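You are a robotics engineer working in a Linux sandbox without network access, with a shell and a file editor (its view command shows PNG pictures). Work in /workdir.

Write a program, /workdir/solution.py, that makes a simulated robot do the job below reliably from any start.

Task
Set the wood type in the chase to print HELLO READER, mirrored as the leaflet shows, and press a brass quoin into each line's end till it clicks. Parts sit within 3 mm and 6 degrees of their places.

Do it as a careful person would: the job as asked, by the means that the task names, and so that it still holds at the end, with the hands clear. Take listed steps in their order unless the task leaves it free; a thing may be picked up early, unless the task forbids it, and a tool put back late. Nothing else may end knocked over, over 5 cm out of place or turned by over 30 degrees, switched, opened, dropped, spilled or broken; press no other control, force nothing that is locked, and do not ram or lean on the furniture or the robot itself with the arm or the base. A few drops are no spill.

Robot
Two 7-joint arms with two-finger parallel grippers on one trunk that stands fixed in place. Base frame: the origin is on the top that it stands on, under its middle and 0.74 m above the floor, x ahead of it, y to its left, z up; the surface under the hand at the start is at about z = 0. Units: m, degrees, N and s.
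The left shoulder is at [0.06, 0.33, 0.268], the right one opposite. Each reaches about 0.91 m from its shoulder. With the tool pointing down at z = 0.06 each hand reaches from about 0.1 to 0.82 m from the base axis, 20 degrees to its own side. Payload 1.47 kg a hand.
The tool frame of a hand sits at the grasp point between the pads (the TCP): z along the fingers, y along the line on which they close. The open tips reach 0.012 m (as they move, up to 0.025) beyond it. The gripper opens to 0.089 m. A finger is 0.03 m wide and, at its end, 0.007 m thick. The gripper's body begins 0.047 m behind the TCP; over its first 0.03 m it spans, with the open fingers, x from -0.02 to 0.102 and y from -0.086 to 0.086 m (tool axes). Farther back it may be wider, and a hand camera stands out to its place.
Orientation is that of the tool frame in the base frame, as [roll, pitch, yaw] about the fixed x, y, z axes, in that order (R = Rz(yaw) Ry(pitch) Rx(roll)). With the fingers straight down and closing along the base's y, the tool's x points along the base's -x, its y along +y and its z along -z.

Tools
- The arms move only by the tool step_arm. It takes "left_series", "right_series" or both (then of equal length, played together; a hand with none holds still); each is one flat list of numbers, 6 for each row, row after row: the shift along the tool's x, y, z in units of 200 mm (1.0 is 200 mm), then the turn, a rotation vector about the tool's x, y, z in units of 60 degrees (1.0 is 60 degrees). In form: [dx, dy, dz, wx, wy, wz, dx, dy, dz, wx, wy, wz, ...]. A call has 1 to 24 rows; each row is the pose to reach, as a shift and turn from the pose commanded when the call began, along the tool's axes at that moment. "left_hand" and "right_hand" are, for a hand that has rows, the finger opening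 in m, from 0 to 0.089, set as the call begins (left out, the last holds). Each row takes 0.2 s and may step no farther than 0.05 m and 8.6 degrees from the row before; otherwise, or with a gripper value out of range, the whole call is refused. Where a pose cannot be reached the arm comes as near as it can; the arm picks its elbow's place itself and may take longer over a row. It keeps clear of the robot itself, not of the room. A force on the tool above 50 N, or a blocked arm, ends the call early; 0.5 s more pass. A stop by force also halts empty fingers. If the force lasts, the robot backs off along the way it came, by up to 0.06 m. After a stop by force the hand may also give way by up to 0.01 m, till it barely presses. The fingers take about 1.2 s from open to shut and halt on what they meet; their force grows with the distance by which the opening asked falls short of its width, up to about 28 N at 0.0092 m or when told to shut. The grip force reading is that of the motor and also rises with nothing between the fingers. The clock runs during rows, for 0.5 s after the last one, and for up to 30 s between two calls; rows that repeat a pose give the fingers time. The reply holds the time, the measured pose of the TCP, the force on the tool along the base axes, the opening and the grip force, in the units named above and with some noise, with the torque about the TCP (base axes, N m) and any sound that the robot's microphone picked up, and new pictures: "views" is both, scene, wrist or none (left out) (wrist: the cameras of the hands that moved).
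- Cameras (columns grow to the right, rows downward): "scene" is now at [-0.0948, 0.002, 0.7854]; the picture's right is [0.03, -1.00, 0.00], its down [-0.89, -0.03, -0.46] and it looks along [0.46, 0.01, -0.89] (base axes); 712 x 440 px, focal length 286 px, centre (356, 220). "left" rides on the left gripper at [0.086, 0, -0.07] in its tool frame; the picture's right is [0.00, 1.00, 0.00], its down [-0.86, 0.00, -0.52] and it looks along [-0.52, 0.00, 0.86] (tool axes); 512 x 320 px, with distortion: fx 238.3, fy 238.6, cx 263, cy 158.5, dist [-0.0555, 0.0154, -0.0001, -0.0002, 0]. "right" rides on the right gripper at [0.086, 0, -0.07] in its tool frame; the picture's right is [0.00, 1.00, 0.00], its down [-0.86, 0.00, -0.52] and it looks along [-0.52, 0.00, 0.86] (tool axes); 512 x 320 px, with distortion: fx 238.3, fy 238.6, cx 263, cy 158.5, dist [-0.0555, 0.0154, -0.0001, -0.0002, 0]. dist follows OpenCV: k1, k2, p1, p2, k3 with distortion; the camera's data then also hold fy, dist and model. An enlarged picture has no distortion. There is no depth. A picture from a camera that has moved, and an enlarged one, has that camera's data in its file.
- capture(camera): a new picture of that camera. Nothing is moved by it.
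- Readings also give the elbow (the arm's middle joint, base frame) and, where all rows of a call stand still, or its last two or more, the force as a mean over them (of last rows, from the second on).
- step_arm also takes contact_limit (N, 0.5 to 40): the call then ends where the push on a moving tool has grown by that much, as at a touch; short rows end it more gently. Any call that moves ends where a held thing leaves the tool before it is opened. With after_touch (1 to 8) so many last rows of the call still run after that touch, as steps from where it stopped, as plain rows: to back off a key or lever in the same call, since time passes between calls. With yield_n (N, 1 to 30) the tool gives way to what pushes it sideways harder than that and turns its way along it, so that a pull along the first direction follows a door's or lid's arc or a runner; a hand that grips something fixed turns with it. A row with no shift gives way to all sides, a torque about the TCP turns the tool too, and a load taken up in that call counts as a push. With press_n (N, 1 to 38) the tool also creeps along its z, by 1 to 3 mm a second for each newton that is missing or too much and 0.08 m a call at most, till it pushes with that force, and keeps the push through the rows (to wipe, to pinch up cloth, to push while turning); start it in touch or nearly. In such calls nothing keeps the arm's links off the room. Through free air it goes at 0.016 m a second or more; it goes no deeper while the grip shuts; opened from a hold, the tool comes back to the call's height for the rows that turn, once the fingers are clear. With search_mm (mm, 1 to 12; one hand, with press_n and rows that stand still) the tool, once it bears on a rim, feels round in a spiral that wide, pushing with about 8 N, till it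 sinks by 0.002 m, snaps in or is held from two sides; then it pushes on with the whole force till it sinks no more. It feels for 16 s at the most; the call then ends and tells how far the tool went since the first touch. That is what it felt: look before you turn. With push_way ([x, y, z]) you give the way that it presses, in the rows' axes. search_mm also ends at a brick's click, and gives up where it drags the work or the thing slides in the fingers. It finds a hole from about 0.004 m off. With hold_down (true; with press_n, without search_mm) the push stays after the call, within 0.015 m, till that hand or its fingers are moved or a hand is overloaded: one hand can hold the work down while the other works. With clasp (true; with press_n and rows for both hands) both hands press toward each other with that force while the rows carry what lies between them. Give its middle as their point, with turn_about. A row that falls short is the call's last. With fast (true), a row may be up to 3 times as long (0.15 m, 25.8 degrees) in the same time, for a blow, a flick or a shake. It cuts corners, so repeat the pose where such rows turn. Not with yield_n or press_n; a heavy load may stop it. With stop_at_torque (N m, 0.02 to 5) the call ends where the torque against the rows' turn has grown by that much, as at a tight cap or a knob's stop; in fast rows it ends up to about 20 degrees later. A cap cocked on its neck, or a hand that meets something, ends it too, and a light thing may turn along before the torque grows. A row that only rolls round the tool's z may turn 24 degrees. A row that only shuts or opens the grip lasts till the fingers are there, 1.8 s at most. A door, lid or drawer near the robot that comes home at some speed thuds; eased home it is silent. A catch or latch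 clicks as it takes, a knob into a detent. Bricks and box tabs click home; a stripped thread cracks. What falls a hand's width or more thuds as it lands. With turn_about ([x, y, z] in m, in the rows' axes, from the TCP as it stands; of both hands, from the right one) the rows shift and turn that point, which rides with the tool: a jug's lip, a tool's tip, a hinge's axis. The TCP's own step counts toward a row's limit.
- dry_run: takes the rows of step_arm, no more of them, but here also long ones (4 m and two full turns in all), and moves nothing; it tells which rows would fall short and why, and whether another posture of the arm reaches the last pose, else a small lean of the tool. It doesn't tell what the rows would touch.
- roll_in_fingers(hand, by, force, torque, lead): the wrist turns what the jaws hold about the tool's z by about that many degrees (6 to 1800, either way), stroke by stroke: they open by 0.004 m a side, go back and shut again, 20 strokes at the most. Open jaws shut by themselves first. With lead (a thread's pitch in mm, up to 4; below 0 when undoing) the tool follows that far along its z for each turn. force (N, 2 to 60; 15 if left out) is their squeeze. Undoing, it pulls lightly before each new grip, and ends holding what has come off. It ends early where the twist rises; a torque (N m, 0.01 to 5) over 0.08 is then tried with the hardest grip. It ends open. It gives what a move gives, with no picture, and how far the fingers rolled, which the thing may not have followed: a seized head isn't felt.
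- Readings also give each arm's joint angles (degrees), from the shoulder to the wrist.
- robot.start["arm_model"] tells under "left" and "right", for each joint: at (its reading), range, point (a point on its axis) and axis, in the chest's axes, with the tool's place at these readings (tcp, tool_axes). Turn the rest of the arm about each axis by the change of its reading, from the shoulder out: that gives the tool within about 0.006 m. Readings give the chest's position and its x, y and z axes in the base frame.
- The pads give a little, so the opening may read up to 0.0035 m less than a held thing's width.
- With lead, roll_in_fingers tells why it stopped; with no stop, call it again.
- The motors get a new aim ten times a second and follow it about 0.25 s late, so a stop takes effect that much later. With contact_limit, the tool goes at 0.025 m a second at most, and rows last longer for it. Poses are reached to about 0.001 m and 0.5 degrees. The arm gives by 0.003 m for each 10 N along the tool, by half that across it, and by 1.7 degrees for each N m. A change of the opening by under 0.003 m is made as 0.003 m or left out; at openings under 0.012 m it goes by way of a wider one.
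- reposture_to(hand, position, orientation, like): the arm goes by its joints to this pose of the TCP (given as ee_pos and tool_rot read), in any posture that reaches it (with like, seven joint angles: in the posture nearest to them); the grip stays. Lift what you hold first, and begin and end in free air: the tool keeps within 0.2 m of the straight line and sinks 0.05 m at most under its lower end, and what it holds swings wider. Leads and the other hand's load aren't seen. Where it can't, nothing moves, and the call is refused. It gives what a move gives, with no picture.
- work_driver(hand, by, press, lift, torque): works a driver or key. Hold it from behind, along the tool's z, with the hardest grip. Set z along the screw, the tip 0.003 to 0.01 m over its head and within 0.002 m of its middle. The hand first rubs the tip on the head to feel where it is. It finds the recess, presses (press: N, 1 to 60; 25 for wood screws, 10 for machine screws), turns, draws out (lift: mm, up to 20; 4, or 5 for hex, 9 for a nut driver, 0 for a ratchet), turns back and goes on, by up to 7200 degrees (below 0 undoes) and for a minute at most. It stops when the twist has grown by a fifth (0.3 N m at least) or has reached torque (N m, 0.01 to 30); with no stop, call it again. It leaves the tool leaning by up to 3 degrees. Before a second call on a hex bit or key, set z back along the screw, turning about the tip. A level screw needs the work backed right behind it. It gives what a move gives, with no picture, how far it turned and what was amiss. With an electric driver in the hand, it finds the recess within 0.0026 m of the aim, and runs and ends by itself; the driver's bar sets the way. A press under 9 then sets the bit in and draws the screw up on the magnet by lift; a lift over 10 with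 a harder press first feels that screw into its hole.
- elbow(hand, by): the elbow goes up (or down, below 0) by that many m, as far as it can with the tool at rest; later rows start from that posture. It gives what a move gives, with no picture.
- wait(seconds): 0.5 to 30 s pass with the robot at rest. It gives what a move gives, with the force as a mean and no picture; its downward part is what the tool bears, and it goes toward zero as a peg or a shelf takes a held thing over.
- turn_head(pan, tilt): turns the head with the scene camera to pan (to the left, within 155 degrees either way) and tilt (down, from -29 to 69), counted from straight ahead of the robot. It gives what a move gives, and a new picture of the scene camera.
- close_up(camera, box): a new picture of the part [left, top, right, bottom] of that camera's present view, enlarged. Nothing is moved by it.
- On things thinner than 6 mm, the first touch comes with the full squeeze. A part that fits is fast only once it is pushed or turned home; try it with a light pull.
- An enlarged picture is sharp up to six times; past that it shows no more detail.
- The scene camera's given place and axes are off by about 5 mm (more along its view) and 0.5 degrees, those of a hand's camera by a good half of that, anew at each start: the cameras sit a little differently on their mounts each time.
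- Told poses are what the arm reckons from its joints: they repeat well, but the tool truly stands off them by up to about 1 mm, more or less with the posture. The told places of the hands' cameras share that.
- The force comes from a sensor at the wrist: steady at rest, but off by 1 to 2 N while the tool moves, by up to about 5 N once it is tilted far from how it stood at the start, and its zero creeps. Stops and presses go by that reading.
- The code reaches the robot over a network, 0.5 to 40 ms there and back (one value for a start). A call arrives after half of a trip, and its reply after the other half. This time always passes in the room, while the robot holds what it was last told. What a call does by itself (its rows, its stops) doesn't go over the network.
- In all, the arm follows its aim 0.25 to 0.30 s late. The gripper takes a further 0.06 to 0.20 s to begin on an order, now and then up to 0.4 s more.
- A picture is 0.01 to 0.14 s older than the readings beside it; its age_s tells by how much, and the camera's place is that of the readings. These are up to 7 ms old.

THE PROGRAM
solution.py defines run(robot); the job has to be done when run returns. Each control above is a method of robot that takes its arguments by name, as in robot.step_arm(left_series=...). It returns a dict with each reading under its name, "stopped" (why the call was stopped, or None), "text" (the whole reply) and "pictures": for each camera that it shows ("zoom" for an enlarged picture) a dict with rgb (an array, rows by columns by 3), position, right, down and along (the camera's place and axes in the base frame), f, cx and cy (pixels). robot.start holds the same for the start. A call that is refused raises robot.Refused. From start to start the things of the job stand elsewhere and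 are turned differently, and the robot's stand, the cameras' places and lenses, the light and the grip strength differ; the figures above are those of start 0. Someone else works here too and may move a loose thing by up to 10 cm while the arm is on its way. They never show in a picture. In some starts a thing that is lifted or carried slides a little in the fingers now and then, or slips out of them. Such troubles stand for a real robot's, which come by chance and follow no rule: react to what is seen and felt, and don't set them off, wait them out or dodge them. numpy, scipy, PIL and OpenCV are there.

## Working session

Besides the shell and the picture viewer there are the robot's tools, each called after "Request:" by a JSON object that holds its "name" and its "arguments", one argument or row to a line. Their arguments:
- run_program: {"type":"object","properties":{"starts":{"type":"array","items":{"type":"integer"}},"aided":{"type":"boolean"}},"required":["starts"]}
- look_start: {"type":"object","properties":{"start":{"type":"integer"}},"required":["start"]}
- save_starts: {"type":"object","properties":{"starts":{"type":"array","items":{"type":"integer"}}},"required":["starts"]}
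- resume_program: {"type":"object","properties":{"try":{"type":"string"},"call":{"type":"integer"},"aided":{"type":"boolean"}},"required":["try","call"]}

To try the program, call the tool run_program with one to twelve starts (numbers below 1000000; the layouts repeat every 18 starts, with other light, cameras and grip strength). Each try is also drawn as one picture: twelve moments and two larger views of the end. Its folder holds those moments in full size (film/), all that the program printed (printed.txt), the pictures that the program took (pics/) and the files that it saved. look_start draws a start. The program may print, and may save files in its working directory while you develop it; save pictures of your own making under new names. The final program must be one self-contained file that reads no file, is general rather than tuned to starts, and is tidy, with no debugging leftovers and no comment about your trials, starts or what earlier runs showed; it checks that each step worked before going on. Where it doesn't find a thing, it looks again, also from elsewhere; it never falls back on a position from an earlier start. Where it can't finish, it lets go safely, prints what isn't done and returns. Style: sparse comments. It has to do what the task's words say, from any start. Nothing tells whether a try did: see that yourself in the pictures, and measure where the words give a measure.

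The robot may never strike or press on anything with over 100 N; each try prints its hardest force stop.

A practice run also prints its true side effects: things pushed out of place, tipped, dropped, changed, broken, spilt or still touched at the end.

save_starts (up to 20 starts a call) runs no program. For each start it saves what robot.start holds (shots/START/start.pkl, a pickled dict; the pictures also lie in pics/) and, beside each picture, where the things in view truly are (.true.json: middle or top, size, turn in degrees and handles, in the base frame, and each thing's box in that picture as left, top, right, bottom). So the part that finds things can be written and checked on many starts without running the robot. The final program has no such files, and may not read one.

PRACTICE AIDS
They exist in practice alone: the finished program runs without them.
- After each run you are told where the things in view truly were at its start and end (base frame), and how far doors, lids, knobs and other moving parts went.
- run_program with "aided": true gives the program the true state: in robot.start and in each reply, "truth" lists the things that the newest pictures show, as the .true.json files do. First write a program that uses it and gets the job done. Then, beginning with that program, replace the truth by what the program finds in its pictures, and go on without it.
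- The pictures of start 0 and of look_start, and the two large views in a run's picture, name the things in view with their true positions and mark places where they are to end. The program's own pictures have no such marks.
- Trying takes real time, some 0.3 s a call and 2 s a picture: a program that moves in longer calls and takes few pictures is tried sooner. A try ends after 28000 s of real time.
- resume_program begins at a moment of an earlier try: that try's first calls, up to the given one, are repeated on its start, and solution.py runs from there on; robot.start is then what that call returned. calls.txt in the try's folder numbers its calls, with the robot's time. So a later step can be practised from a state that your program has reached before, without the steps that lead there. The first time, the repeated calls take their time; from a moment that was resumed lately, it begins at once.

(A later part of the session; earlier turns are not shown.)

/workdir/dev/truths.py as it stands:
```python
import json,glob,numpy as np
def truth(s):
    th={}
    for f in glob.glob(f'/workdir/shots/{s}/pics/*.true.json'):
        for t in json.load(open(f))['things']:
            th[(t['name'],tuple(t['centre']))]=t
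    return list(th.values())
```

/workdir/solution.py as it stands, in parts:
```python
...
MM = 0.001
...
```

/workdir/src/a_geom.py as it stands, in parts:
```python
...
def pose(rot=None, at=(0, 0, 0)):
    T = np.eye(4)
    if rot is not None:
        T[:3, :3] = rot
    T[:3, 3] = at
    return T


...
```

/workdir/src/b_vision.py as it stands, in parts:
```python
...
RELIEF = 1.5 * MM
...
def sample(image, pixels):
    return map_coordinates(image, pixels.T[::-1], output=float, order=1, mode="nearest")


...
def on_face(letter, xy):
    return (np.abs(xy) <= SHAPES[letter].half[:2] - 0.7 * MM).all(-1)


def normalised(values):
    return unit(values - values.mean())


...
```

```bash
cd /workdir && cat src/b_vision.py
```

```text
# ---------------------------------------------------------------- the things

LINES = ("HELLO", "READER")
QUOIN = "quoin"
LENGTH = 30 * MM
RELIEF = 1.5 * MM
WIDTH = {kind: width * MM for kind, width in dict(
    H=26.1, E=21.1, L=19.5, O=24.45, R=23.6, A=27.2, D=25.3, F=20.3, B=22.8, P=22.2, quoin=16).items()}

# The mirrored letters as seen from above, in 0.1 mm; "|" begins a counter.
GLYPHS = {
    "H": """-110 119 -5 119 -5 70 -19 68 -19 27 19 27 19 68 5 70 5 119 110 119 110 70 97 68 97 -68 110 -70
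            110 -119 5 -119 5 -70 19 -68 19 -19 -19 -19 -19 -68 -5 -70 -5 -119 -110 -119 -110 -70 -97 -68
            -97 68 -110 70""",
    "E": """-85 119 85 119 85 70 73 68 73 -68 85 -70 85 -119 -85 -119 -85 -19 -28 -19 -28 -68 3 -68 3 -15
            -19 -15 -19 21 3 21 3 68 -28 68 -28 27 -85 27""",
    "L": """-28 119 77 119 77 70 65 68 65 -68 77 -70 77 -119 -77 -119 -77 -42 -28 -42 -28 -68 -6 -68 -6 68
            -28 70""",
    "O": """0 119 58 104 90 68 102 12 102 -12 90 -68 58 -104 0 -119 -58 -104 -90 -68 -102 -12 -102 12 -90 68
            -58 104 | 0 68 13 63 20 45 20 -45 13 -63 0 -68 -13 -63 -20 -45 -20 45 -13 63""",
    "R": """97 119 97 70 84 68 84 -68 97 -70 97 -119 -3 -119 -3 -70 13 -68 13 -20 -8 -21 -16 -34 -16 -119
            -97 -119 -97 -70 -86 -68 -83 -30 -75 -18 -62 -7 -75 7 -84 26 -86 64 -78 91 -62 108 -30 119
            | 13 69 13 20 -8 20 -15 29 -15 58 -7 68""",
    "A": """-54 119 54 119 103 -69 116 -70 116 -119 15 -119 15 -70 30 -68 26 -45 -9 -45 -15 -68 0 -70 0 -119
            -116 -119 -116 -70 -103 -69 | 7 49 19 -11 -5 -11""",
    "D": """106 119 106 70 93 68 93 -68 106 -70 106 -119 -20 -119 -62 -104 -79 -88 -95 -60 -104 -20 -104 20
            -95 62 -80 88 -62 104 -20 119 | 16 68 16 -68 -4 -68 -15 -62 -20 -48 -20 48 -15 62 -4 68""",
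    "F": """-81 119 81 119 81 70 68 68 68 -68 81 -70 81 -119 -44 -119 -44 -70 -8 -68 -8 -17 -48 -17 -48 18
            -8 18 -8 68 -33 68 -33 40 -81 40""",
    "B": """93 119 93 70 80 68 80 -68 93 -70 93 -119 -30 -119 -62 -108 -83 -91 -92 -68 -92 -40 -85 -21 -72 -9
            -48 1 -67 13 -83 33 -88 55 -84 86 -65 109 -35 119 | 10 68 10 20 -8 21 -17 35 -17 53 -8 67
            | 10 -17 10 -68 -8 -67 -20 -50 -20 -32 -7 -17""",
    "P": """90 119 90 70 77 68 77 -68 90 -70 90 -119 -19 -119 -19 -70 5 -68 5 -22 -38 -21 -72 -6 -82 6 -89 27
            -89 66 -81 91 -65 109 -30 119 | 5 68 5 18 -7 21 -15 36 -14 56 -6 67""",
}

# The chase's frame lies on the table: x to the right along the lines, y away from its label.
RIM, BED = 18 * MM, 8 * MM
CHASE = np.array([[-94.3, -66], [94.5, 62]]) * MM
SLOTS = np.array([[[-64.2, 10.5], [64.2, 41.5]], [[-79.85, -41.5], [79.85, -10.5]]]) * MM
PLATES = np.array([[[-61.7, 13], [-49.7, 39]], [[-77.35, -39], [-65.35, -13]]]) * MM
LABEL = np.array([[-52, -59], [52, -48]]) * MM

# The leaflet's frame lies at the middle of its foot. Its page leans back and bears three dark drawings.
PAGE = pose(about("x", 58.5), [0, 0, 2 * MM])
SHEET = np.array([[-213, 0], [213, 0], [213, 303], [-213, 303]]) * MM
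DRAWINGS = np.array([[[-189, 231], [-113, 221], [-120, 175], [-195, 186]],
                     [[-78, 113], [34, 100], [23, 29], [-89, 43]],
                     [[71, 102], [183, 102], [183, 28], [71, 28]]]) * MM
LEAFLET_DEPTH = 193 * MM


def rectangle(span, z):
    (x0, y0), (x1, y1) = span
    return np.array([[x0, y0, z], [x1, y0, z], [x1, y1, z], [x0, y1, z]])


def sides(ring):
    return list(zip(ring, np.roll(ring, -1, 0)))


class Outline:
    """Points along a thing's edges, each with its edge's direction and the normals of its two faces."""

    def __init__(self, edges, spacing):
        rows = []
        for a, b, *normals in edges:
            count = max(1, round(np.linalg.norm(b - a) / spacing))
            rows += [[a + (b - a) * (i + 0.5) / count, unit(b - a), *(normals or (UP, UP))] for i in range(count)]
        rows = np.array(rows)
        self.points, self.tangents, self.normals = rows[:, 0], rows[:, 1], rows[:, 2:]

    def facing(self, eye):
        return (np.einsum("nki,ni->nk", self.normals, unit(eye - self.points)) > 0.08).any(1)


class Shape:
    """A letter block or a quoin: a prism along y, with its origin in the middle and z toward its face."""

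    def __init__(self, kind):
        x = WIDTH[kind] / 2 / MM
        right = [(6, -10), (x, -4), (x, 9.7)] if kind == QUOIN else [(x, -11.5), (x, 10)]
        profile = np.array(right + [(-x, z) for x, z in right[::-1]]) * MM
        near, far = (np.insert(profile, 1, y, axis=1) for y in (-LENGTH / 2, LENGTH / 2))
        along = np.array([0.0, 1.0, 0.0])
        faces = [unit(np.cross(b - a, along)) * -1 for a, b in sides(near)]
        edges = [(near[i], far[i], faces[i - 1], faces[i]) for i in range(len(near))]
        for ring, normal in ((near, -along), (far, along)):
            edges += [(a, b, face, normal) for (a, b), face in zip(sides(ring), faces)]
        self.corners = np.vstack([near, far])
        self.outline = Outline(edges, 1.5 * MM)
        self.half = np.array([x * MM, LENGTH / 2, -profile[0, 1]])

    def resting(self, rot, xy, level=0.0):
        return pose(rot, [*xy[:2], level - (self.corners @ rot[2]).min()])


SHAPES = {kind: Shape(kind) for kind in WIDTH}
FACE = pose(at=[0, 0, 11.5 * MM])
CHASE_OUTLINE = Outline(sum((sides(rectangle(span, RIM)) for span in (CHASE, *SLOTS)), [])
                        + sum((sides(rectangle(span, BED + 0.5 * MM)) for span in PLATES), []), 4 * MM)
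LEAFLET_OUTLINE = Outline(sum((sides(apply(PAGE, np.insert(ring, 2, 0, axis=1))) for ring in (SHEET, *DRAWINGS)), []),
                          20 * MM)
LEAFLET = np.vstack([apply(PAGE, np.insert(SHEET, 2, 0, axis=1)), rectangle([SHEET[0], [SHEET[1, 0], LEAFLET_DEPTH]], 0)])


class Part:
    def __init__(self, kind, T, score):
        self.kind, self.T, self.score = kind, T, score
        self.shape = SHAPES[kind]

    @property
    def at(self):
        return self.T[:3, 3]

    @property
    def upright(self):
        return self.T[2, 2] > 0.97


# ---------------------------------------------------------------- pictures

def blurred(image, sigma):
    return cv2.GaussianBlur(image, (0, 0), sigma) if sigma > 0.3 else image


def disc(radius):
    return cv2.getStructuringElement(cv2.MORPH_ELLIPSE, (2 * max(1, round(radius)) + 1,) * 2)


def sample(image, pixels):
    return map_coordinates(image, pixels.T[::-1], output=float, order=1, mode="nearest")


class View:
    """A picture; mount is how the camera truly sits against its told place, tint its colour cast."""

    def __init__(self, picture, mount, tint=None):
        axes = np.array([picture[name] for name in ("right", "down", "along")]).T
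        self.told = pose(Rotation.from_matrix(axes).as_matrix(), picture["position"])
        self.camera = self.told @ mount
        self.f, self.centre = picture["f"], np.array([picture["cx"], picture["cy"]]) - 0.5
        self.rgb = picture["rgb"].astype(np.float32)
        self.size = np.array(self.rgb.shape[1::-1])
        red, _, blue = cv2.split(blurred(self.rgb, 0.8))
        warmth = (red - blue) / (red + blue + 24)
        self.tint = float(np.median(warmth)) if tint is None else tint
        self.warmth = warmth - self.tint
        self.wood = self.rgb[..., 0] * (1 - self.tint) - 0.5 * self.rgb[..., 2] * (1 + self.tint)

    @property
    def eye(self):
        return self.camera[:3, 3]

    def project(self, points, camera=None):
        local = apply(inv(self.camera if camera is None else camera), points)
        return local[..., :2] / np.maximum(local[..., 2:], 0.01) * self.f + self.centre

    def cast(self, pixels, z):
        """Where the pixels' rays meet the height z."""
        flat = (np.asarray(pixels, float) - self.centre) / self.f
        rays = np.insert(flat, 2, 1, axis=-1) @ self.camera[:3, :3].T
        return self.eye + rays * (z - self.eye[2]) / np.minimum(rays[..., 2:], -0.2)

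    def inside(self, pixels, border=0):
        return ((pixels >= border) & (pixels <= self.size - 1 - border)).all(-1)

    def grain(self, point):
        """Metres to a pixel at that point."""
        return max(apply(inv(self.camera), point)[2], 0.05) / self.f

    def plan(self, image, frame, half, pitch):
        """The image seen square to the frame's xy plane; pixel (0, 0) lies at -half."""
        lens = np.array([[self.f, 0, self.centre[0]], [0, self.f, self.centre[1]], [0, 0, 1]])
        plane = (inv(self.camera) @ frame)[:3, [0, 1, 3]] @ [[pitch, 0, -half], [0, pitch, -half], [0, 0, 1]]
        return cv2.warpPerspective(blurred(image, 0.5 * pitch / self.grain(frame[:3, 3])), lens @ plane,
                                   (round(2 * half / pitch) + 1,) * 2, flags=cv2.WARP_INVERSE_MAP | cv2.INTER_LINEAR)

    def cover(self, solids, grow=0.0):
        """A mask of the pixels on any of these convex point sets."""
        mask = np.zeros(self.rgb.shape[:2], np.uint8)
        for points in solids:
            if (apply(inv(self.camera), points)[:, 2] > 0.02).any():
                hull = cv2.convexHull(np.clip(self.project(points), -9999, 9999).round().astype(np.int32))
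                cv2.fillConvexPoly(mask, hull, 1)
                cv2.polylines(mask, [hull], True, 1, 1 + min(round(2 * grow / self.grain(points.mean(0))), 80))
        return mask > 0


def moved(T, spread, x):
    """T moved in its own axes; x counts in units of spread, whose zeros stay fixed."""
    twist = np.array(spread, float)
    twist[twist > 0] *= x
    return T @ pose(turn(twist[3:]), twist[:3])


def newton_step(misses, x, weight=1.0):
    """A least-squares step that also holds x near zero."""
    miss = misses(x)
    J = np.array([(misses(x + d) - miss) / 0.005 for d in np.eye(len(x)) * 0.005])
    return np.linalg.solve(J * weight @ J.T + np.eye(len(x)), J * weight @ miss + x)


def freedom(shift, degrees):
    return np.r_[np.multiply(shift, MM), np.radians(degrees)]


def flat_freedom(T, lift=0):
    """Lets a thing slide and turn on its support, whichever of its faces is down."""
    vertical = np.abs(T[2, :3]) > 0.7
    return freedom(np.where(vertical, lift, 10), vertical * 20)


# ---------------------------------------------------------------- finding edges

def edge_steps(view, outline, T, reach, hidden):
    """The strongest colour step within reach (m) of each visible point of the outline."""
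    points = apply(T, outline.points)
    pixels = view.project(points)
    reach = max(reach / view.grain(T[:3, 3]), 2.0)
    seen = outline.facing(apply(inv(T), view.eye)) & view.inside(pixels, 3)
    if hidden is not None:
        seen &= sample(hidden.view(np.uint8), pixels) == 0
    index = np.flatnonzero(seen)
    if len(index) < 6:
        return index[:0], np.zeros((0, 2)), np.zeros((0, 2)), np.zeros(0)
    pixels = pixels[index]
    tangents = unit(view.project(points[index] + outline.tangents[index] @ T[:3, :3].T * MM) - pixels)
    normals = tangents[:, ::-1] * [-1, 1]
    offsets = np.linspace(-reach - 1, reach + 1, int(4 * reach) + 5)
    image = blurred(np.sqrt(view.rgb + 8), max(0.7, reach / 12))
    profile = 0
    for aside in (-2, -1, 0, 1, 2):
        grid = (pixels + aside * tangents)[:, None] + offsets[:, None] * normals[:, None]
        profile = profile + cv2.remap(image, grid.astype(np.float32), None, cv2.INTER_LINEAR,
                                      borderMode=cv2.BORDER_REPLICATE) / 5
    slope = np.linalg.norm(np.gradient(profile, offsets, axis=1), axis=2)
    peaks = (slope[:, 1:-1] >= slope[:, :-2]) & (slope[:, 1:-1] > slope[:, 2:])
    best = 1 + (slope[:, 1:-1] * peaks * np.exp(-(offsets[1:-1] / reach) ** 2)).argmax(1)
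    before, top, after = (slope[np.arange(len(best)), best + k] for k in (-1, 0, 1))
    shift = np.clip(0.5 * (before - after) / np.minimum(before - 2 * top + after, -1e-6), -1, 1)
    found = pixels + (offsets[best] + shift * (offsets[1] - offsets[0]))[:, None] * normals
    return index, found, normals, np.clip((top * peaks.any(1) - 0.05) / 0.1, 0, 1)


def fit_outline(view, outline, T, spread, reaches, hidden=None):
    """Fits a pose to the edges, searching so many mm round them; also gives the share of edges found."""
    x = np.zeros(np.count_nonzero(spread))

    def misses(x):
        return ((view.project(apply(moved(T, spread, x), outline.points[index])) - found) * normals).sum(1)

    for reach in reaches:
        index, found, normals, trust = edge_steps(view, outline, moved(T, spread, x), reach * MM, hidden)
        if trust.sum() < 6:
            return T, 0.0
        slack = max(0.3 * reach * MM / view.grain(T[:3, 3]), 0.6)
        for _ in range(5):
            x = x - newton_step(misses, x, trust / (slack ** 2 + misses(x) ** 2))
    return moved(T, spread, x), float(np.mean(trust * np.exp(-(misses(x) / (1.5 * slack)) ** 2)))


def solve_mount(sightings, chase, mount_spread, chase_spread):
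    """The camera's mount and the chase's pose that best agree with where the views show the chase."""
    marks = CHASE_OUTLINE.points[::8]

    def misses(x):
        mount, T = moved(np.eye(4), mount_spread, x[:6]), moved(chase, chase_spread, x[6:])
        rows = []
        for view, seen in sightings:
            pixels = view.project(apply(seen, marks))
            miss = (view.project(apply(T, marks), view.told @ mount) - pixels)[view.inside(pixels)]
            rows.append(miss.ravel() * view.grain(seen[:3, 3]) / MM)
        return np.concatenate(rows)

    x = np.zeros(6 + np.count_nonzero(chase_spread))
    for _ in range(4):
        x = x - newton_step(misses, x)
    return moved(np.eye(4), mount_spread, x[:6]), moved(chase, chase_spread, x[6:]), np.sqrt(np.mean(misses(x) ** 2))


def chase_guesses(view):
    """The likeliest poses of the chase, best first."""
    pitch, half = 3 * MM, 0.6
    frame = pose(at=[0.35, 0, RIM])

    def contrast(light, warmth):
        layers = np.dstack([light, 4 * warmth]).astype(np.float32)
        return np.clip(layers - blurred(layers, 4), -0.4, 0.4)

    drawing = np.zeros((81, 81, 2), np.float32)
    for span, value in ((CHASE, (-0.35, -0.08)), *((slot, (-0.45, -0.08)) for slot in SLOTS),
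                        *((plate, (0.2, 0.3)) for plate in PLATES), (LABEL, (0.25, 0))):
        cv2.fillConvexPoly(drawing, ((rectangle(span, 0)[:, :2] / pitch + 40) * 16).astype(np.int32), value, shift=4)
    drawing = contrast(*cv2.split(blurred(drawing, 0.8)))
    light = np.log(view.rgb.mean(2) + 10)
    seen = view.plan(np.ones_like(light), frame, half, pitch) > 0.99
    plan = contrast(view.plan(light, frame, half, pitch), view.plan(view.warmth, frame, half, pitch))
    plan = np.where(cv2.erode(seen.view(np.uint8), disc(8))[..., None], plan, np.float32(0.1))
    angles = range(0, 360, 5)
    scores = np.array([cv2.matchTemplate(plan, cv2.warpAffine(drawing, cv2.getRotationMatrix2D((40, 40), -angle, 1), (81, 81)),
                                         cv2.TM_CCORR_NORMED) for angle in angles])
    for _ in range(4):
        i, row, column = np.unravel_index(scores.argmax(), scores.shape)
        yield pose(about("z", angles[i]), [*(frame[:2, 3] + (np.array([column, row]) + 40) * pitch - half), 0])
        scores[:, max(row - 8, 0):row + 9, max(column - 8, 0):column + 9] = 0


def find_leaflet(views, chase):
    """Searches behind the chase for the pale page; gives its pose and the share of its edges that show."""
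    grid = np.stack(np.meshgrid(np.arange(-0.3, 0.3, 0.006), np.arange(0.08, 0.36, 0.005), [0.0]), -1).reshape(-1, 3)
    paper = np.cross(PAGE[:3, 2], LEAFLET_OUTLINE.tangents) * 6 * MM
    lights = [blurred(np.log(view.rgb.mean(2) + 10), 0.8) for view in views]
    fits = []
    for angle in np.arange(-16, 16.1, 2):
        turned, score = pose(about("z", angle)), 0
        for view, light in zip(views, lights):
            pale, dark = (cv2.remap(light, view.project(apply(chase, apply(turned, points) + grid[:, None])).astype(np.float32),
                                    None, cv2.INTER_LINEAR, borderValue=np.nan)
                          for points in (LEAFLET_OUTLINE.points + paper, LEAFLET_OUTLINE.points - paper))
            score = score + np.nansum(np.tanh((pale - dark) / 0.3), axis=1)
        fits.append((chase @ shifted(turned, grid[score.argmax()]), score.max() / len(paper)))
    return max(fits, key=lambda fit: fit[1])


def find_clutter(view, known):
    """Footprints (centre, size, angle) and heights of the boxes and trays on the table."""
    pitch, half = 3 * MM, 0.75
    frame = pose(at=[0.35, 0, 0.01])
    warmth = view.plan(view.warmth * ~view.cover(known, 8 * MM), frame, half, pitch)
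    closed = cv2.morphologyEx((warmth > 0.22).view(np.uint8), cv2.MORPH_CLOSE, disc(3))
    bulky = cv2.morphologyEx(closed, cv2.MORPH_OPEN, disc(7))
    thin = cv2.morphologyEx(warmth, cv2.MORPH_TOPHAT, disc(6)) > 0.1
    boxes = []
    for mask, height in ((bulky, 0.19), (thin.view(np.uint8), 0.028)):
        for contour in cv2.findContours(mask, cv2.RETR_EXTERNAL, cv2.CHAIN_APPROX_SIMPLE)[0]:
            centre, size, angle = cv2.minAreaRect(contour)
            if 0.06 < max(size) * pitch < 0.35 and min(size) * pitch > 0.04:
                at = frame[:2, 3] + np.array(centre) * pitch - half
                boxes.append((pose(about("z", angle), [*at, 0]), np.array([*np.array(size) * pitch / 2, height])))
    return boxes


# ---------------------------------------------------------------- finding parts

@functools.cache
def face_picture(letter, blur):
    """Wood (1) and ink (0) at 0.2 mm to a pixel, with the block's middle at pixel 120; blur is in mm."""
    picture = np.ones((241, 241), np.float32)
    for value, ring in zip((0, 1, 1), GLYPHS[letter].split("|")):
        cv2.fillPoly(picture, [np.array(ring.split(), np.int32).reshape(-1, 2) + 240], value, shift=1)
    return blurred(picture, blur / 0.2)


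def on_face(letter, xy):
    return (np.abs(xy) <= SHAPES[letter].half[:2] - 0.7 * MM).all(-1)


def normalised(values):
    return unit(values - values.mean())


@functools.cache
def stencils():
    """Every letter at every 15 degrees, on a patch of 21 by 21 pixels of 2 mm."""
    grid = (np.indices((21, 21))[::-1].reshape(2, -1).T - 10) * 2 * MM
    names = list(itertools.product(GLYPHS, range(0, 360, 15)))
    masks, patterns = np.zeros((2, len(grid), len(names)), np.float32)
    for i, (letter, angle) in enumerate(names):
        xy = grid @ about("z", angle)[:2, :2]
        mask = on_face(letter, xy)
        masks[mask, i] = 1
        patterns[mask, i] = normalised(sample(face_picture(letter, 1.3), xy[mask] / (0.2 * MM) + 120))
    return names, masks, patterns


def fit_face(view, letter, T, spread, blur):
    """Fits a block's pose to the look of its face, blurred by so many mm; the score is their correlation."""
    grain = view.grain(T[:3, 3])
    ticks = np.arange(-15, 15.01, 1.5 * blur) * MM
    xy = np.stack(np.meshgrid(ticks, ticks), -1).reshape(-1, 2)
    sight = unit(apply(inv(T @ FACE), view.eye))
    xy = xy[on_face(letter, xy)] + sight[:2] / max(sight[2], 0.5) * RELIEF
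    points = apply(FACE, np.insert(xy, 2, 0, axis=1))
    picture = face_picture(letter, round(float(np.hypot(blur, 0.7 * grain / MM)), 1))
    wanted = normalised(sample(picture, xy / (0.2 * MM) + 120))
    low = np.clip(view.project(T[:3, 3]) - 0.035 / grain, 0, view.size - 2).astype(int)
    high = low + int(0.07 / grain) + 2
    image = blurred(view.wood[low[1]:high[1], low[0]:high[0]], blur * MM / grain)

    def misses(x):
        return 30 * (normalised(sample(image, view.project(apply(moved(T, spread, x), points)) - low)) - wanted)

    x = np.zeros(np.count_nonzero(spread))
    for _ in range(8):
        step = newton_step(misses, x)
        x = x - step
        if np.abs(step).max() < 0.01:
            break
    return Part(letter, moved(T, spread, x), 1 - np.sum(misses(x) ** 2) / 1800)


def read_letters(view, frame, half, hidden, letters=GLYPHS, spread=freedom((5, 5, 0), (0, 0, 15))):
    """The blocks whose faces lie in or near the frame's xy plane."""
    pitch = 2 * MM
    names, masks, patterns = stencils()
    plan, warmth, shown = (view.plan(image, frame, half + 10 * pitch, pitch)
                           for image in (view.wood, view.warmth, (~hidden).astype(np.float32)))
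    mean, square = cv2.blur(plan, (13, 13)), cv2.blur(plan ** 2, (13, 13))
    likely = (cv2.blur(warmth, (13, 13)) > 0.03) & (square > 1.04 * mean ** 2) & (cv2.erode(shown, disc(6)) > 0.9)
    cells = np.argwhere(likely[10:-10, 10:-10])
    windows = np.lib.stride_tricks.sliding_window_view(plan, (21, 21))
    scores = np.zeros((len(cells), len(names)), np.float32)
    for first in range(0, len(cells), 4000):
        patches = windows[tuple(cells[first:first + 4000].T)].reshape(-1, 441)
        variance = patches ** 2 @ masks - (patches @ masks) ** 2 / masks.sum(0)
        scores[first:first + 4000] = patches @ patterns / np.sqrt(np.maximum(variance, 1))
    scores *= [letter in letters for letter, _ in names]
    best, parts = scores.max(1, initial=0), []
    for _ in range(60):
        if best.max(initial=0) < 0.72:
            break
        distance = np.linalg.norm(cells - cells[best.argmax()], axis=1) * pitch
        near = np.flatnonzero(distance < 4 * MM)
        ranking, tried, fits = scores[near].max(0), [], []
        for i in np.argsort(-ranking)[:8]:
            letter, angle = names[i]
            if ranking[i] > ranking.max() - 0.12 and not any(letter == a and abs(wrap(angle - b)) < 40 for a, b in tried):
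                tried.append(names[i])
                xy = cells[near[scores[near, i].argmax()]][::-1] * pitch - half
                fits.append(fit_face(view, letter, frame @ pose(about("z", angle), [*xy, 0]) @ inv(FACE), spread, 1.0))
        fits = [fit_face(view, fit.kind, fit.T, spread, 0.45) for fit in fits if fit.score > 0.86]
        part = max(fits, key=lambda fit: fit.score, default=None)
        found = part is not None and part.score > 0.87
        if found:
            parts.append(part)
        best[distance < (17 * MM if found else 7 * MM)] = 0
    return parts

def fit_solid(view, kind, hull, rests, level=0.0):
    """Fits a shape, lying in one of the given ways, to a patch's hull and then to the edges."""
    shape = SHAPES[kind]
    directions = np.array([about("z", angle)[:2, 0] for angle in range(0, 360, 15)])
    extent = (hull @ directions.T).max(0)
    middle = 2 * extent @ directions / len(directions)
    guesses = []
    for rest in rests:
        tries = []
        for angle in range(0, 180, 6):
            T = shape.resting(about("z", angle) @ rest, [0, 0], level)
            T[:3, 3] = view.cast(middle, T[2, 3])
            miss = extent - (view.project(apply(T, shape.corners)) @ directions.T).max(0)
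            tries.append((np.std(miss - directions @ (2 * miss @ directions / len(directions))), T))
        miss, T = min(tries, key=lambda pair: pair[0])
        guesses += [(miss, T), (miss, nudged(T, np.r_[0, 0, 0, UP * np.pi]))]
    fits = [Part(kind, *fit_outline(view, shape.outline, T, flat_freedom(T), (3, 2, 1.2, 0.8)))
            for _, T in guesses]
    return max(fits, key=lambda fit: fit.score)


def read_quoins(view, hidden):
    """Brass patches of a quoin's size, each with the pose that fits it best."""
    grain = view.grain(view.cast(view.size / 2, 0.01))
    darkest = view.rgb.min(2)
    glint = (darkest > 190) & (cv2.morphologyEx(darkest, cv2.MORPH_TOPHAT, np.ones((int(0.025 / grain),) * 2)) > 50)
    brass = (((view.warmth > 0.2) | glint) & ~hidden).view(np.uint8)
    brass = cv2.morphologyEx(cv2.morphologyEx(brass, cv2.MORPH_CLOSE, disc(0.7 * MM / grain)), cv2.MORPH_OPEN, disc(1))
    count, labels, stats, centres = cv2.connectedComponentsWithStats(brass)
    parts = []
    for i in range(1, count):
        if not 150 < stats[i, cv2.CC_STAT_AREA] * (view.grain(view.cast(centres[i], 0.01)) / MM) ** 2 < 1600:
            continue
        patch = labels == i
        red, green, blue = view.rgb[patch].mean(0)
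        if np.percentile(view.warmth[patch], 80) < 0.33 or green - blue < 0.4 * (red - blue):
            continue
        hull = cv2.convexHull(np.argwhere(patch)[:, ::-1].astype(np.int32))[:, 0]
        if view.inside(hull, 2).all():
            parts.append(fit_solid(view, QUOIN, hull, [about("y", 90), np.eye(3), about("x", 90), about("y", 180)]))
    return [part for part in parts if part.score > 0.4]
```

```bash
cd /workdir && cat src/c_arm.py && cat dev/lib.py && cat dev/k1.py
```

```text
# ---------------------------------------------------------------- arms

class Kinematics:
    """One arm's joints; follow() foretells the postures that it takes along a path."""

    def __init__(self, start, hand):
        model = start["arm_model"][hand]
        chest = pose(np.array(start["chest axes"]).T, start["chest position"])
        self.zero = np.radians(model["at"])
        self.limits = np.radians(model["range"])
        self.points = apply(chest, model["point"])
        self.axes = unit(np.array(model["axis"]) @ chest[:3, :3].T)
        tool = Rotation.from_matrix(np.array(model["tool_axes"]).T).as_matrix()
        self.tool = chest @ pose(tool, model["tcp"])
        self.shoulder = self.points[0]

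    def forward(self, q):
        rot, at = np.eye(3), np.zeros(3)
        points, axes = np.empty((7, 3)), np.empty((7, 3))
        for i in range(7):
            points[i], axes[i] = rot @ self.points[i] + at, rot @ self.axes[i]
            rot = rot @ turn(self.axes[i] * (q[i] - self.zero[i]))
            at = points[i] - rot @ self.points[i]
        return pose(rot, at) @ self.tool, points, axes

    def follow(self, q, path):
        """Returns the last posture and the joints' places at each pose, or None if out of reach."""
        places = []
        low, high = self.limits[:, 0] + np.radians(4), self.limits[:, 1] - np.radians(4)
        low, high = np.minimum(low, q - 0.01), np.maximum(high, q + 0.01)
        T, points, axes = self.forward(q)
        for goal in path:
            before = q
            for _ in range(6):
                error = np.r_[goal[:3, 3] - T[:3, 3], cv2.Rodrigues(goal[:3, :3] @ T[:3, :3].T)[0].ravel()]
                if np.abs(error[:3]).max() < 0.001 and np.abs(error[3:]).max() < 0.005:
                    break
                J = np.vstack([np.cross(axes, T[:3, 3] - points).T, axes.T])
                q = q + J.T @ np.linalg.solve(J @ J.T + 1e-5 * np.eye(6), error)
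                T, points, axes = self.forward(q)
            else:
                return None
            if (q < low).any() or (q > high).any() or np.abs(q - before).max() > np.radians(30):
                return None
            places.append(points)
        return q, np.array(places)


class Body:
    """The robot's controls, in terms of base-frame poses."""

    def __init__(self, robot):
        self.robot = robot
        self.state = robot.start
        self.arms = {hand: Kinematics(robot.start, hand) for hand in HANDS}

    def tool(self, hand):
        rot = Rotation.from_euler("xyz", self.state[hand + "_tool_rot"], degrees=True).as_matrix()
        return pose(rot, self.state[hand + "_ee_pos"])

    def joints(self, hand):
        return np.radians(self.state[hand + "_joint angles"])

    def opening(self, hand):
        return self.state[hand + "_opening"]

    def force(self, hand):
        return np.array(self.state[hand + "_contact_force"])

    def rows(self, hand, path):
        back = inv(self.tool(hand))
        steps = [back @ T for T in path]
        return [[*map(float, S[:3, 3] / 0.2), *map(float, np.degrees(rotvec(S[:3, :3])) / 60)] for S in steps]

    def step(self, hand, rows, opening=None, **options):
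        options[hand + "_series"] = [value for row in rows for value in row]
        if opening is not None:
            options[hand + "_hand"] = float(opening)
        self.state = self.robot.step_arm(**options)
        return self.state["stopped"]

    def follow(self, hand, path, opening=None, **options):
        """Plays the path; returns why it was stopped, or None."""
        path = list(path)
        while path:
            here = self.tool(hand)
            distance, angle = gap(here, path[0])
            if distance > 0.048 or angle > 8:
                path[:1] = glide(here, path[0])
            count = len(list(itertools.takewhile(lambda T: gap(here, T)[1] < 165, path[:24])))
            stopped = self.step(hand, self.rows(hand, path[:count]), opening, **options)
            if stopped:
                return stopped
            distance, angle = gap(self.tool(hand), path[count - 1])
            if "press_n" not in options and (distance > 0.006 or angle > 4):
                return "fell short"
            path, opening = path[count:], None
        return None

    def go(self, hand, goal, step=0.04, **options):
        return self.follow(hand, glide(self.tool(hand), goal, step), **options)

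    def grip(self, hand, opening):
        self.step(hand, [[0.0] * 6], opening)

    def reaches(self, hand, path):
        """Asks the robot itself whether it can pass these poses."""
        keep = [self.tool(hand)]
        for T, following in zip(path, path[1:] + [None]):
            if following is not None:
                done, ahead = T[:3, 3] - keep[-1][:3, 3], following[:3, 3] - T[:3, 3]
                bends = np.linalg.norm(unit(done) - unit(ahead)) > 0.2 and np.linalg.norm(done) > 0.002
                if not bends and gap(keep[-1], T)[1] < 45:
                    continue
            keep.append(T)
        try:
            reply = self.robot.dry_run(**{hand + "_series": sum(self.rows(hand, keep[1:25]), [])})
        except self.robot.Refused:
            return True
        return "fall short" not in reply["text"]

    def raise_elbow(self, hand):
        if abs(self.joints(hand)[2]) > np.radians(20):
            try:
                self.state = self.robot.elbow(hand=hand, by=0.4)
            except self.robot.Refused:
                pass

import glob,pickle,time,sys,json
for f in sorted(glob.glob('/workdir/src/[a-y]_*.py')): exec(compile(open(f).read(),f,'exec'))
sys.path.insert(0,'/workdir/dev')
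from truths import truth
np.set_printoptions(precision=2,suppress=True,linewidth=200)
I4=np.eye(4)
def mount_of(d): return pose(turn(np.array(d[3:])/1000),np.array(d[:3])/1000)
M0=dict(left=mount_of([1.36,1.57,0.22,-5.47,-3.41,2.01]),right=mount_of([1.03,-1.31,-2.41,-2.67,-2.26,-6.46]))
def draw(im,view,outline,T,col=(255,0,0)):
    k=outline.facing(apply(inv(T),view.eye))
    for p in view.project(apply(T,outline.points[k])):
        if view.inside(p): im[int(round(p[1])),int(round(p[0]))]=col
def label(im,view,P,txt,col=(0,255,0)):
    p=view.project(P); cv2.putText(im,txt,(int(p[0])+8,int(p[1])-8),0,0.4,col,1,cv2.LINE_AA)
def tile(ims,cols,out='/tmp/m.png',scale=1):
    h=max(i.shape[0] for i in ims); w=max(i.shape[1] for i in ims)
    M=np.zeros((h*((len(ims)+cols-1)//cols),w*cols,3),np.uint8)
    for k,i in enumerate(ims): M[k//cols*h:k//cols*h+i.shape[0],k%cols*w:k%cols*w+i.shape[1]]=i
    if scale!=1: M=cv2.resize(M,None,fx=scale,fy=scale,interpolation=cv2.INTER_AREA)
    cv2.imwrite(out,M[...,::-1])
def load_pic(path):
    j=json.load(open(path.replace('.png','.json'))); j['rgb']=cv2.imread(path)[...,::-1].copy(); return j
from lib import *
st=pickle.load(open('/workdir/shots/0/start.pkl','rb'))
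K=Kinematics(st,'left'); print(np.degrees(K.limits)); q=np.radians([-20.8, -51.6, 19.2, 109.9, 17.3, 104.1, 0.3])
T,p,a=K.forward(q); print(T[:3,3]); print(p*1000)
for z,lean in ((0.55,12),(0.58,12),(0.6,12),(0.62,12),(0.65,12)):
    f=K.follow(q,glide(T,pose(pointing_down(0,lean),[0.27,0.24,z])))
    print(z,None if f is None else (np.degrees(f[0]),f[1][-1][3]))
L=pickle.load(open('/workdir/runs/007_start0/log.pkl','rb')); ims=[]
M=dict(left=mount_of([1.36,1.57,0.22,-5.47,-3.41,2.01]),right=mount_of([1.03,-1.31,-2.41,-2.67,-2.26,-6.46]))
for i,l in enumerate(L):
    if l['tag'] not in('held','set','stood'): continue
    v=View(l['pic'],M[l['h']],-0.08); Tl=pose(l['R'],l['p']); im=l['pic']['rgb'].copy(); hid=np.zeros(v.wood.shape,bool)
    C0=pose(about('z',-90),[0.319,0.021,0]); C,qc=fit_outline(v,CHASE_OUTLINE,C0,freedom((3,3,1),(0.2,0.2,0.7)),(3,2,1.2,0.8)); draw(im,v,CHASE_OUTLINE,C)
    s='%d %s chase %.2f %s %.2f'%(i,l['tag'],qc,C[:3,3]*1000,heading(C[:3,0]))
    if l['tag']=='held':
        P=read_letters(v,Tl@pose(pointing_down(0),[0,0,0.0125]),0.02,hid,spread=freedom((4,4,3),(3,8,8)))
        for p in P: O=inv(Tl)@p.T; s+=' | %s %.3f %s %s'%(p.kind,p.score,O[:3,3]*1000,np.degrees([O[0,2],O[1,2],O[1,0]]))
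    print(s); ims.append(im)
tile(ims,4,scale=0.8)
```

```bash
cd /workdir && python - <<'E'
p='src/b_vision.py'; s=open(p).read()
s=s.replace("FACE = pose(at=[0, 0, 11.5 * MM])","FACE = pose(at=[0, 0, 11.5 * MM - RELIEF / 2])")
s=s.replace("""    xy = xy[on_face(letter, xy)] + sight[:2] / max(sight[2], 0.5) * RELIEF
""","""    smear = sight[:2] / max(sight[2], 0.4) * RELIEF / 2
    xy = xy[on_face(letter, xy)]
""")
s=s.replace("""    wanted = normalised(sample(picture, xy / (0.2 * MM) + 120))
""","""    wanted = normalised(np.minimum(*(sample(picture, (xy + side * smear) / (0.2 * MM) + 120) for side in (-1, 1))))
""")
s=s.replace("    return parts\n\ndef fit_solid","    return parts\n\n\ndef fit_solid")
open(p,'w').write(s)
E
cd dev && cat v5.py v3.py v6.py truths.py test_line.py; python k1.py
```

```text
from lib import *
TR=truth(0)
def near(p): return min(TR,key=lambda x:np.linalg.norm(np.array(x['centre'][:2])-p.at[:2]))
L=pickle.load(open('/workdir/runs/005_start0/log.pkl','rb'))
for l in L:
    if l['tag']=='c': continue
    v=View(l['pic'],M0[l['h']],-0.08); hid=np.zeros(v.wood.shape,bool); c=v.cast(v.size/2,0.023)
    P=read_letters(v,pose(at=c),0.04,hid)
    for p in P:
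        m=near(p); f=fit_face(v,p.kind,p.T@pose(about('z',180)),freedom((5,5,0),(0,0,15)),0.45); g=fit_face(v,p.kind,p.T,freedom((5,5,5),(10,10,15)),0.45)
        print(l['tag'],l['h'][0],p.kind,'%.3f %.3f'%(p.score,f.score),(p.at-m['centre'])[:2]*1000,'%.1f'%wrap(heading(p.T[:3,0])-m['yaw']),'| 6dof %.3f'%g.score,(g.at-p.at)*1000,np.degrees(g.T[:2,2]))
L=pickle.load(open('/workdir/runs/004_start0/log.pkl','rb'))
for l in L:
    if l['tag']!='q': continue
    v=View(l['pic'],M0[l['h']],-0.08); hid=np.zeros(v.wood.shape,bool); t=time.time()
    for p in read_quoins(v,hid):
        m=near(p); T2=nudged(p.T,np.r_[0,0,0,UP*np.pi]); _,q2=fit_outline(v,p.shape.outline,T2,flat_freedom(T2),(3,2,1.2,0.8))
        print('q %.2f twin %.2f'%(p.score,q2),(p.at-m['centre'])*1000,'%.1f'%wrap(heading(-p.T[:3,2])-m['yaw']),p.T[2,:3],'%.1f'%(time.time()-t))
from lib import *
ims=[]
for s,lay in ((20,2),(21,3),(25,7),(30,12)):
    L=pickle.load(open(f'/workdir/runs/009_start{s}/log.pkl','rb')); v=View(L[0]['pic'],I4); tint={l['cam']:View(l['pic'],I4).tint for l in L if l['tag']=='wide'}
    C,q=max([fit_outline(v,CHASE_OUTLINE,T,freedom((10,10,0),(0,0,5)),(8,5,3)) for T in chase_guesses(v)],key=lambda f:f[1])
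    Lf,ql=find_leaflet([View(l['pic'],I4) for l in L if l['tag']=='wide'],C)
    TR=truth(lay)
    for l in L[1:]:
        if l['tag']=='wide': continue
        v=View(l['pic'],I4,tint[l['cam']]); t=time.time(); hid=v.cover([apply(Lf,LEAFLET)],0.0)
        c=v.cast(v.size/2,0.023); half=np.abs(v.cast([[0,0],v.size,[0,v.size[1]],[v.size[0],0]],0.022)-c).max()
        P=read_letters(v,pose(at=c),half,hid); t1=time.time()
        hid|=v.cover([apply(p.T,p.shape.corners) for p in P],0.001)
        Q=read_quoins(v,hid)
        o=[]
        for p in P+Q:
            m=min(TR,key=lambda x:np.linalg.norm(np.array(x['centre'][:2])-p.at[:2])); d=np.linalg.norm(np.array(m['centre'][:2])-p.at[:2])*1000
            yaw=heading(p.T[:3,0]) if p.kind!=QUOIN else heading(-p.T[:3,2])
            ok=m['name'].split()[1]==p.kind.lower()
            o.append('%s%.2f%s'%(p.kind[0],p.score,'' if ok and d<20 and abs(wrap(yaw-m['yaw']))<5 else '(%s %.0f %.0f %.1f)'%(m['name'][7:9],d,wrap(yaw-m['yaw']),p.T[2,0])))
        print(s,l['cam'],'%.2f'%(v.grain(c)*1000),' '.join(o),'%.1f %.1f'%(t1-t,time.time()-t1))
D=np.array(DBG); print(np.sort(D[D[:,1]>0.87,0])[:20], np.sort(D[D[:,1]<=0.87,0])[::-1][:20], (D[:,1]<=0.87).sum(),np.sort(D[D[:,1]<=0.87,1])[::-1][:10])
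from lib import *
from scipy.optimize import least_squares
L=pickle.load(open('/workdir/runs/005_start0/log.pkl','rb'))
ALL=freedom((10,10,10),(2,2,3)); S={}
for h in HANDS:
    V=[View(l['pic'],I4,-0.08) for l in L if l['tag']=='c' and l['h']==h]
    T=pose(about('z',-90),[0.317,0.018,0]); sg=[]
    for v in V:
        T1,q=fit_outline(v,CHASE_OUTLINE,T,freedom((10,10,0),(0,0,3)),(9,6,4)); T1,q=fit_outline(v,CHASE_OUTLINE,T1,ALL,(4,2.5,1.5,1,0.7)); sg.append((v,T1))
        print('  ',h,'%.2f'%q,T1[:3,3]*1000,np.degrees(T1[:2,2]),'%.2f'%heading(T1[:3,0]),'grain %.2f'%(v.grain(T1[:3,3])*1000))
    for sub in (sg,sg[:4],sg[4:]):
        m,C,e=solve_mount(sub,T,freedom((3,3,4),(0.4,0.4,0.4)),freedom((10,10,0),(0,0,3)))
        print(h,C[:2,3]*1000,heading(C[:3,0]),m[:3,3]*1000,rotvec(m[:3,:3])*1000,e)
    S[h]=sg
sg=S['left']+S['right']
rings=[rectangle(s,RIM) for s in (CHASE,*SLOTS)]+[rectangle(s,BED+.0005) for s in PLATES]
for r,ring in enumerate(rings):
    out=[]
    for a,b in sides(ring):
        o=Outline([(a,b)],0.002); n=np.cross(o.tangents[0],UP); A=[];y=[]
        for v,T in sg:
            idx,found,nrm,tr=edge_steps(v,o,T,0.0015,None)
            if not len(idx): continue
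            P=o.points[idx]; p0=v.project(apply(T,P)); jn=((v.project(apply(T,P+n*MM))-p0)*nrm).sum(1); jz=((v.project(apply(T,P+UP*MM))-p0)*nrm).sum(1)
            k=tr>0.5; A.append(np.c_[jn,jz][k]); y.append(((found-p0)*nrm).sum(1)[k])
        A=np.vstack(A); y=np.concatenate(y); x=least_squares(lambda x:A@x-y,[0,0],loss='cauchy',f_scale=.4).x
        out.append('%.2f z%.2f (%.2f)'%(np.abs(a@n)*1000+x[0]*np.sign(a@n),a[2]*1000+x[1],np.mean(np.abs(A@x-y)<.6)))
    print('  ',r,'near,right,far,left:',out)
import json,glob,numpy as np
def truth(s):
    th={}
    for f in glob.glob(f'/workdir/shots/{s}/pics/*.true.json'):
        for t in json.load(open(f))['things']:
            th[(t['name'],tuple(t['centre']))]=t
    return list(th.values())

import pickle
W=dict(h=26.1,e=21.1,l=19.5,o=24.45,r=23.6,a=27.2,d=25.3)
def run(robot):
    b=Body(robot); log=[]
    T0={}
    for t in robot.start['truth']: T0.setdefault(t['name'],[]).append(t)
    def say(h,tag):
        print(tag,(b.tool(h)[:3,3]*1000).round(1),'F',b.state[h+'_contact_force'],'op',b.opening(h),b.state[h+'_gripper_force'],str(b.state['stopped'])[:30],[ (k,v) for k,v in b.state.items() if 'sound' in k or 'click' in str(v)[:300] and k!='text'])
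    def travel(h,goal,z=0.13):
        T=b.tool(h); A=shifted(T,[0,0,max(0,z-T[2,3])]); Bp=shifted(goal,[0,0,max(0,z-goal[2,3])]); best=None
        s=wrap(yaw_of(Bp)-yaw_of(A))
        for spin in (s,s-360*np.sign(s)):
            path=glide(T,A)+glide(A,Bp,spin=spin)+glide(Bp,goal)
            f=b.arms[h].follow(b.joints(h),path)
            if f is not None: return path,f[0]
        return None
    def ok(h,goal):
        r=travel(h,goal); print(b.follow(h,r[0])); 
    def zoom(h,P,half,tag):
        T=b.tool(h); c=apply(T,[0.086,0,-0.07]); d=T[:3,:3].T@(np.array(P)-c)
        x=d[1]; y=d@[-0.856,0,-0.517]; z=d@[-0.517,0,0.856]
        u=263+238.3*x/z; v=158.5+238.3*y/z; w=238.3*half/z
        r=robot.close_up(camera=h,box=[int(round(q)) for q in [max(0,u-w*1.6),max(0,v-w),min(512,u+w*1.6),min(320,v+w)]])
        log.append(dict(tag=tag,h=h,pic=r['pictures']['zoom'],T=T,truth=r.get('truth'))); return r.get('truth')
    def park(h):
        s=1 if h=='left' else -1
        T=b.tool(h); b.go(h,shifted(T,[0,0,0.4-T[2,3]])); ok(h,pose(pointing_down(s*50),[0.22,s*0.52,0.45])); b.raise_elbow(h)
    park('right')
    edge=-0.0432; cur='left'
    todo=[('h',0,'left',0),('e',1,'left',1.0),('l',0,'left',-1.5),('o',0,'left',0),('l',1,'left',0)]
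    todo=[('h',0,0),('e',1,1.0),('l',0,-1.5),('l',1,2.0),('o',0,-2.5)]
    h='left'
    for ch,k,off in todo:
        if ch=='o': todo_h='right'; park('left'); h='right'
        b.grip(h,0.042)
        for look in range(2):
            t=T0['letter %s block'%ch][k]; w=W[ch]*MM
            O=pose(about('z',t['yaw']),[*t['centre'][:2],0])
            best=None
            for flip in (0,180):
                G=pose(pointing_down(flip),[-((0.030-w)/2+0.001),0,0.0355])
                r=travel(h,shifted(O@G,[0,0,0.04]))
                if r is None: continue
                P=pose(about('z',-90),[0.3445+off*MM,edge+w/2+0.003,0.008])
                s=wrap(yaw_of(P@G)-yaw_of(O@G))
                for spin in (s,s-360*np.sign(s)):
                    A=shifted(O@G,[0,0,0.06]); path=glide(A,shifted(P@G,[0,0,0.03]),spin=spin)
                    f=b.arms[h].follow(r[1],[A]+path)
                    if f is not None and (best is None or abs(spin)<best[0]): best=(abs(spin),G,r[0],path,P)
            _,G,p1,p2,P=best
            b.follow(h,p1)
            tr=zoom(h,t['centre'],0.04,'hover')
            if any(x['name']==t['name'] and np.linalg.norm(np.subtract(x['centre'],t['centre']))<0.002 for x in tr): break
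            tr=robot.close_up(camera=h,box=[0,0,512,320])['truth']+robot.close_up(camera='scene',box=[0,0,712,440])['truth']
            c=[x for x in tr if x['name']==t['name'] and all(np.linalg.norm(np.subtract(x['centre'],y['centre']))>0.002 for y in T0[t['name']]) and x['centre'][2]<0.015]
            print('moved',c); T0[t['name']][k]=c[0]
        b.go(h,O@G,0.02); b.grip(h,0.02); say(h,'grip '+ch)
        b.go(h,shifted(O@G,[0,0,0.06])); b.follow(h,p2)
        zoom(h,apply(b.tool(h),[0,0,0.035]),0.05,'held')
        b.go(h,shifted(P@G,[0,0,0.012])); say(h,'above')
        b.follow(h,glide(b.tool(h),shifted(P@G,[0,0,-0.002]),0.003),contact_limit=4); say(h,'in off %s'%off)
        if b.tool(h)[2,3]>0.049:
            T=b.tool(h); path=[shifted(T,[d*MM,0,0]) for d in (0,1,2,3,2,1,0,-1,-2,-3,-2,-1,0)]
            b.follow(h,path,press_n=3); say(h,'wiggle'); print(b.state['text'][:300])
            T=b.tool(h); b.follow(h,glide(T,pose(T[:3,:3],[0.3445,T[1,3],0.0415]),0.003),contact_limit=4); say(h,'in again')
        T=b.tool(h); b.go(h,shifted(T,[0,0,0.001])); T=b.tool(h)
        b.follow(h,glide(T,shifted(T,[0,-0.006,0]),0.002),contact_limit=3); say(h,'slide')
        b.grip(h,0.038); b.go(h,shifted(b.tool(h),[0,0,0.05]))
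        print([(x['name'],x['centre'],x['yaw']) for x in zoom(h,P[:3,3],0.05,'set')])
        edge+=w
    # quoin
    t=T0['brass quoin'][1]; b.grip(h,0.042)
    foot=about('z',t['yaw'])[:,0]; Rq=np.array([UP,np.cross(-foot,UP),-foot]).T
    O=pose(Rq,t['centre']); R=pointing_down(t['yaw']+180,-20)
    tip=np.array(t['centre'])-foot*0.008; tip[2]=0.0015+0.015*np.sin(np.radians(20))
    Tg=pose(R,tip-R[:,2]*0.0245); G=inv(O)@Tg
    ok(h,shifted(Tg,-R[:,2]*0.04)); print([(x['name'],x['centre'],x['yaw']) for x in zoom(h,t['centre'],0.03,'q')])
    b.go(h,Tg,0.02); b.grip(h,0.02); say(h,'qgrip'); b.go(h,shifted(Tg,[0,0,0.06]))
    R2=pointing_down(t['yaw']+180,62); S=pose(R2,[0,0,0]); C=apply(S@inv(G),[0,0,0]); S=pose(R2,np.array([0.279,-0.171,0.0115])-C)
    b.go(h,shifted(S,[0,0,0.04])); b.follow(h,glide(b.tool(h),shifted(S,[0,0,-0.004]),0.004),contact_limit=3); say(h,'stand')
    b.grip(h,0.042); b.go(h,shifted(b.tool(h),-R2[:,2]*0.03+[0,0,0.05]))
    t=[x for x in zoom(h,[0.279,-0.171,0.01],0.03,'stood') if 'quoin' in x['name']][0]; print(t)
    O=pose(about('z',t['yaw']),[*t['centre'][:2],0]); 
    if abs(wrap(t['yaw']+90))>90: O=O@pose(about('z',180))
    G=pose(pointing_down(180),[-0.008,0,0.0355])
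    ok(h,shifted(O@G,[0,0,0.04])); zoom(h,t['centre'],0.03,'upright'); b.go(h,O@G,0.02); b.grip(h,0.02); say(h,'qgrip2')
    P=pose(about('z',-90),[0.3445,0.0765,0.008]); ok(h,shifted(P@G,[0,0,0.03])); zoom(h,apply(b.tool(h),[0,0,0.035]),0.05,'qheld')
    b.go(h,shifted(P@G,[0,0,0.012])); b.follow(h,glide(b.tool(h),shifted(P@G,[0,0,-0.002]),0.003),contact_limit=4); say(h,'q in')
    for n in (8,15,25,35):
        b.step(h,[[0.0]*6]*5,press_n=n); say(h,'press %d'%n); print(b.state['text'][-500:] if n==35 else '', 'click' in b.state['text'])
    b.go(h,shifted(b.tool(h),[0,0,0.004])); b.grip(h,0.038); b.go(h,shifted(b.tool(h),[0,0,0.05]))
    print([(x['name'],x['centre'],x['yaw']) for x in zoom(h,P[:3,3],0.05,'qset')])
    pickle.dump(log,open('log.pkl','wb'))
[[-175.  175.]
 [-116.  118.]
 [-175.  175.]
 [  -3.  181.]
 [-175.  175.]
 [ -95.  178.]
 [-175.  175.]]
[0.28 0.22 0.5 ]
[[  60.    330.1   268.2 ]
 [  60.    330.1   268.2 ]
 [-154.7   248.58  450.17]
 [-119.74  243.31  489.01]
 [ 143.98  220.97  719.74]
 [ 143.98  220.97  719.74]
 [ 242.38  220.85  645.54]]
0.55 (array([-21.3 , -43.83,  16.71,  95.96,  14.36, 113.79,  -0.59]), array([-0.09,  0.26,  0.51]))
0.58 (array([-21.97, -39.  ,  17.08,  86.8 ,  13.85, 118.09,   0.49]), array([-0.07,  0.26,  0.53]))
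0.6 (array([-22.47, -35.36,  17.6 ,  79.97,  13.51, 121.26,   1.42]), array([-0.05,  0.27,  0.54]))
0.62 (array([-23.06, -31.23,  18.51,  72.28,  13.12, 124.78,   2.62]), array([-0.03,  0.27,  0.54]))
0.65 (array([-24.2 , -23.45,  21.35,  58.06,  12.15, 131.17,   5.44]), array([0.  , 0.28, 0.56]))
2 held chase 0.63 [319.53  21.18  -0.49] -89.83
3 set chase 0.75 [318.89  20.7    0.16] -89.78
6 held chase 0.64 [319.1   21.57  -0.8 ] -89.82
7 set chase 0.73 [319.09  21.    -0.44] -89.86
10 held chase 0.54 [318.6   19.69  -0.37] -90.30
11 set chase 0.66 [318.59  21.57  -0.34] -89.87
13 held chase 0.00 [319.  21.   0.] -90.00
14 held chase 0.00 [319.  21.   0.] -90.00
15 stood chase 0.00 [319.  21.   0.] -90.00
16 held chase 0.58 [319.44  20.89   0.27] -89.80
17 set chase 0.65 [319.29  20.69  -0.62] -90.03
```

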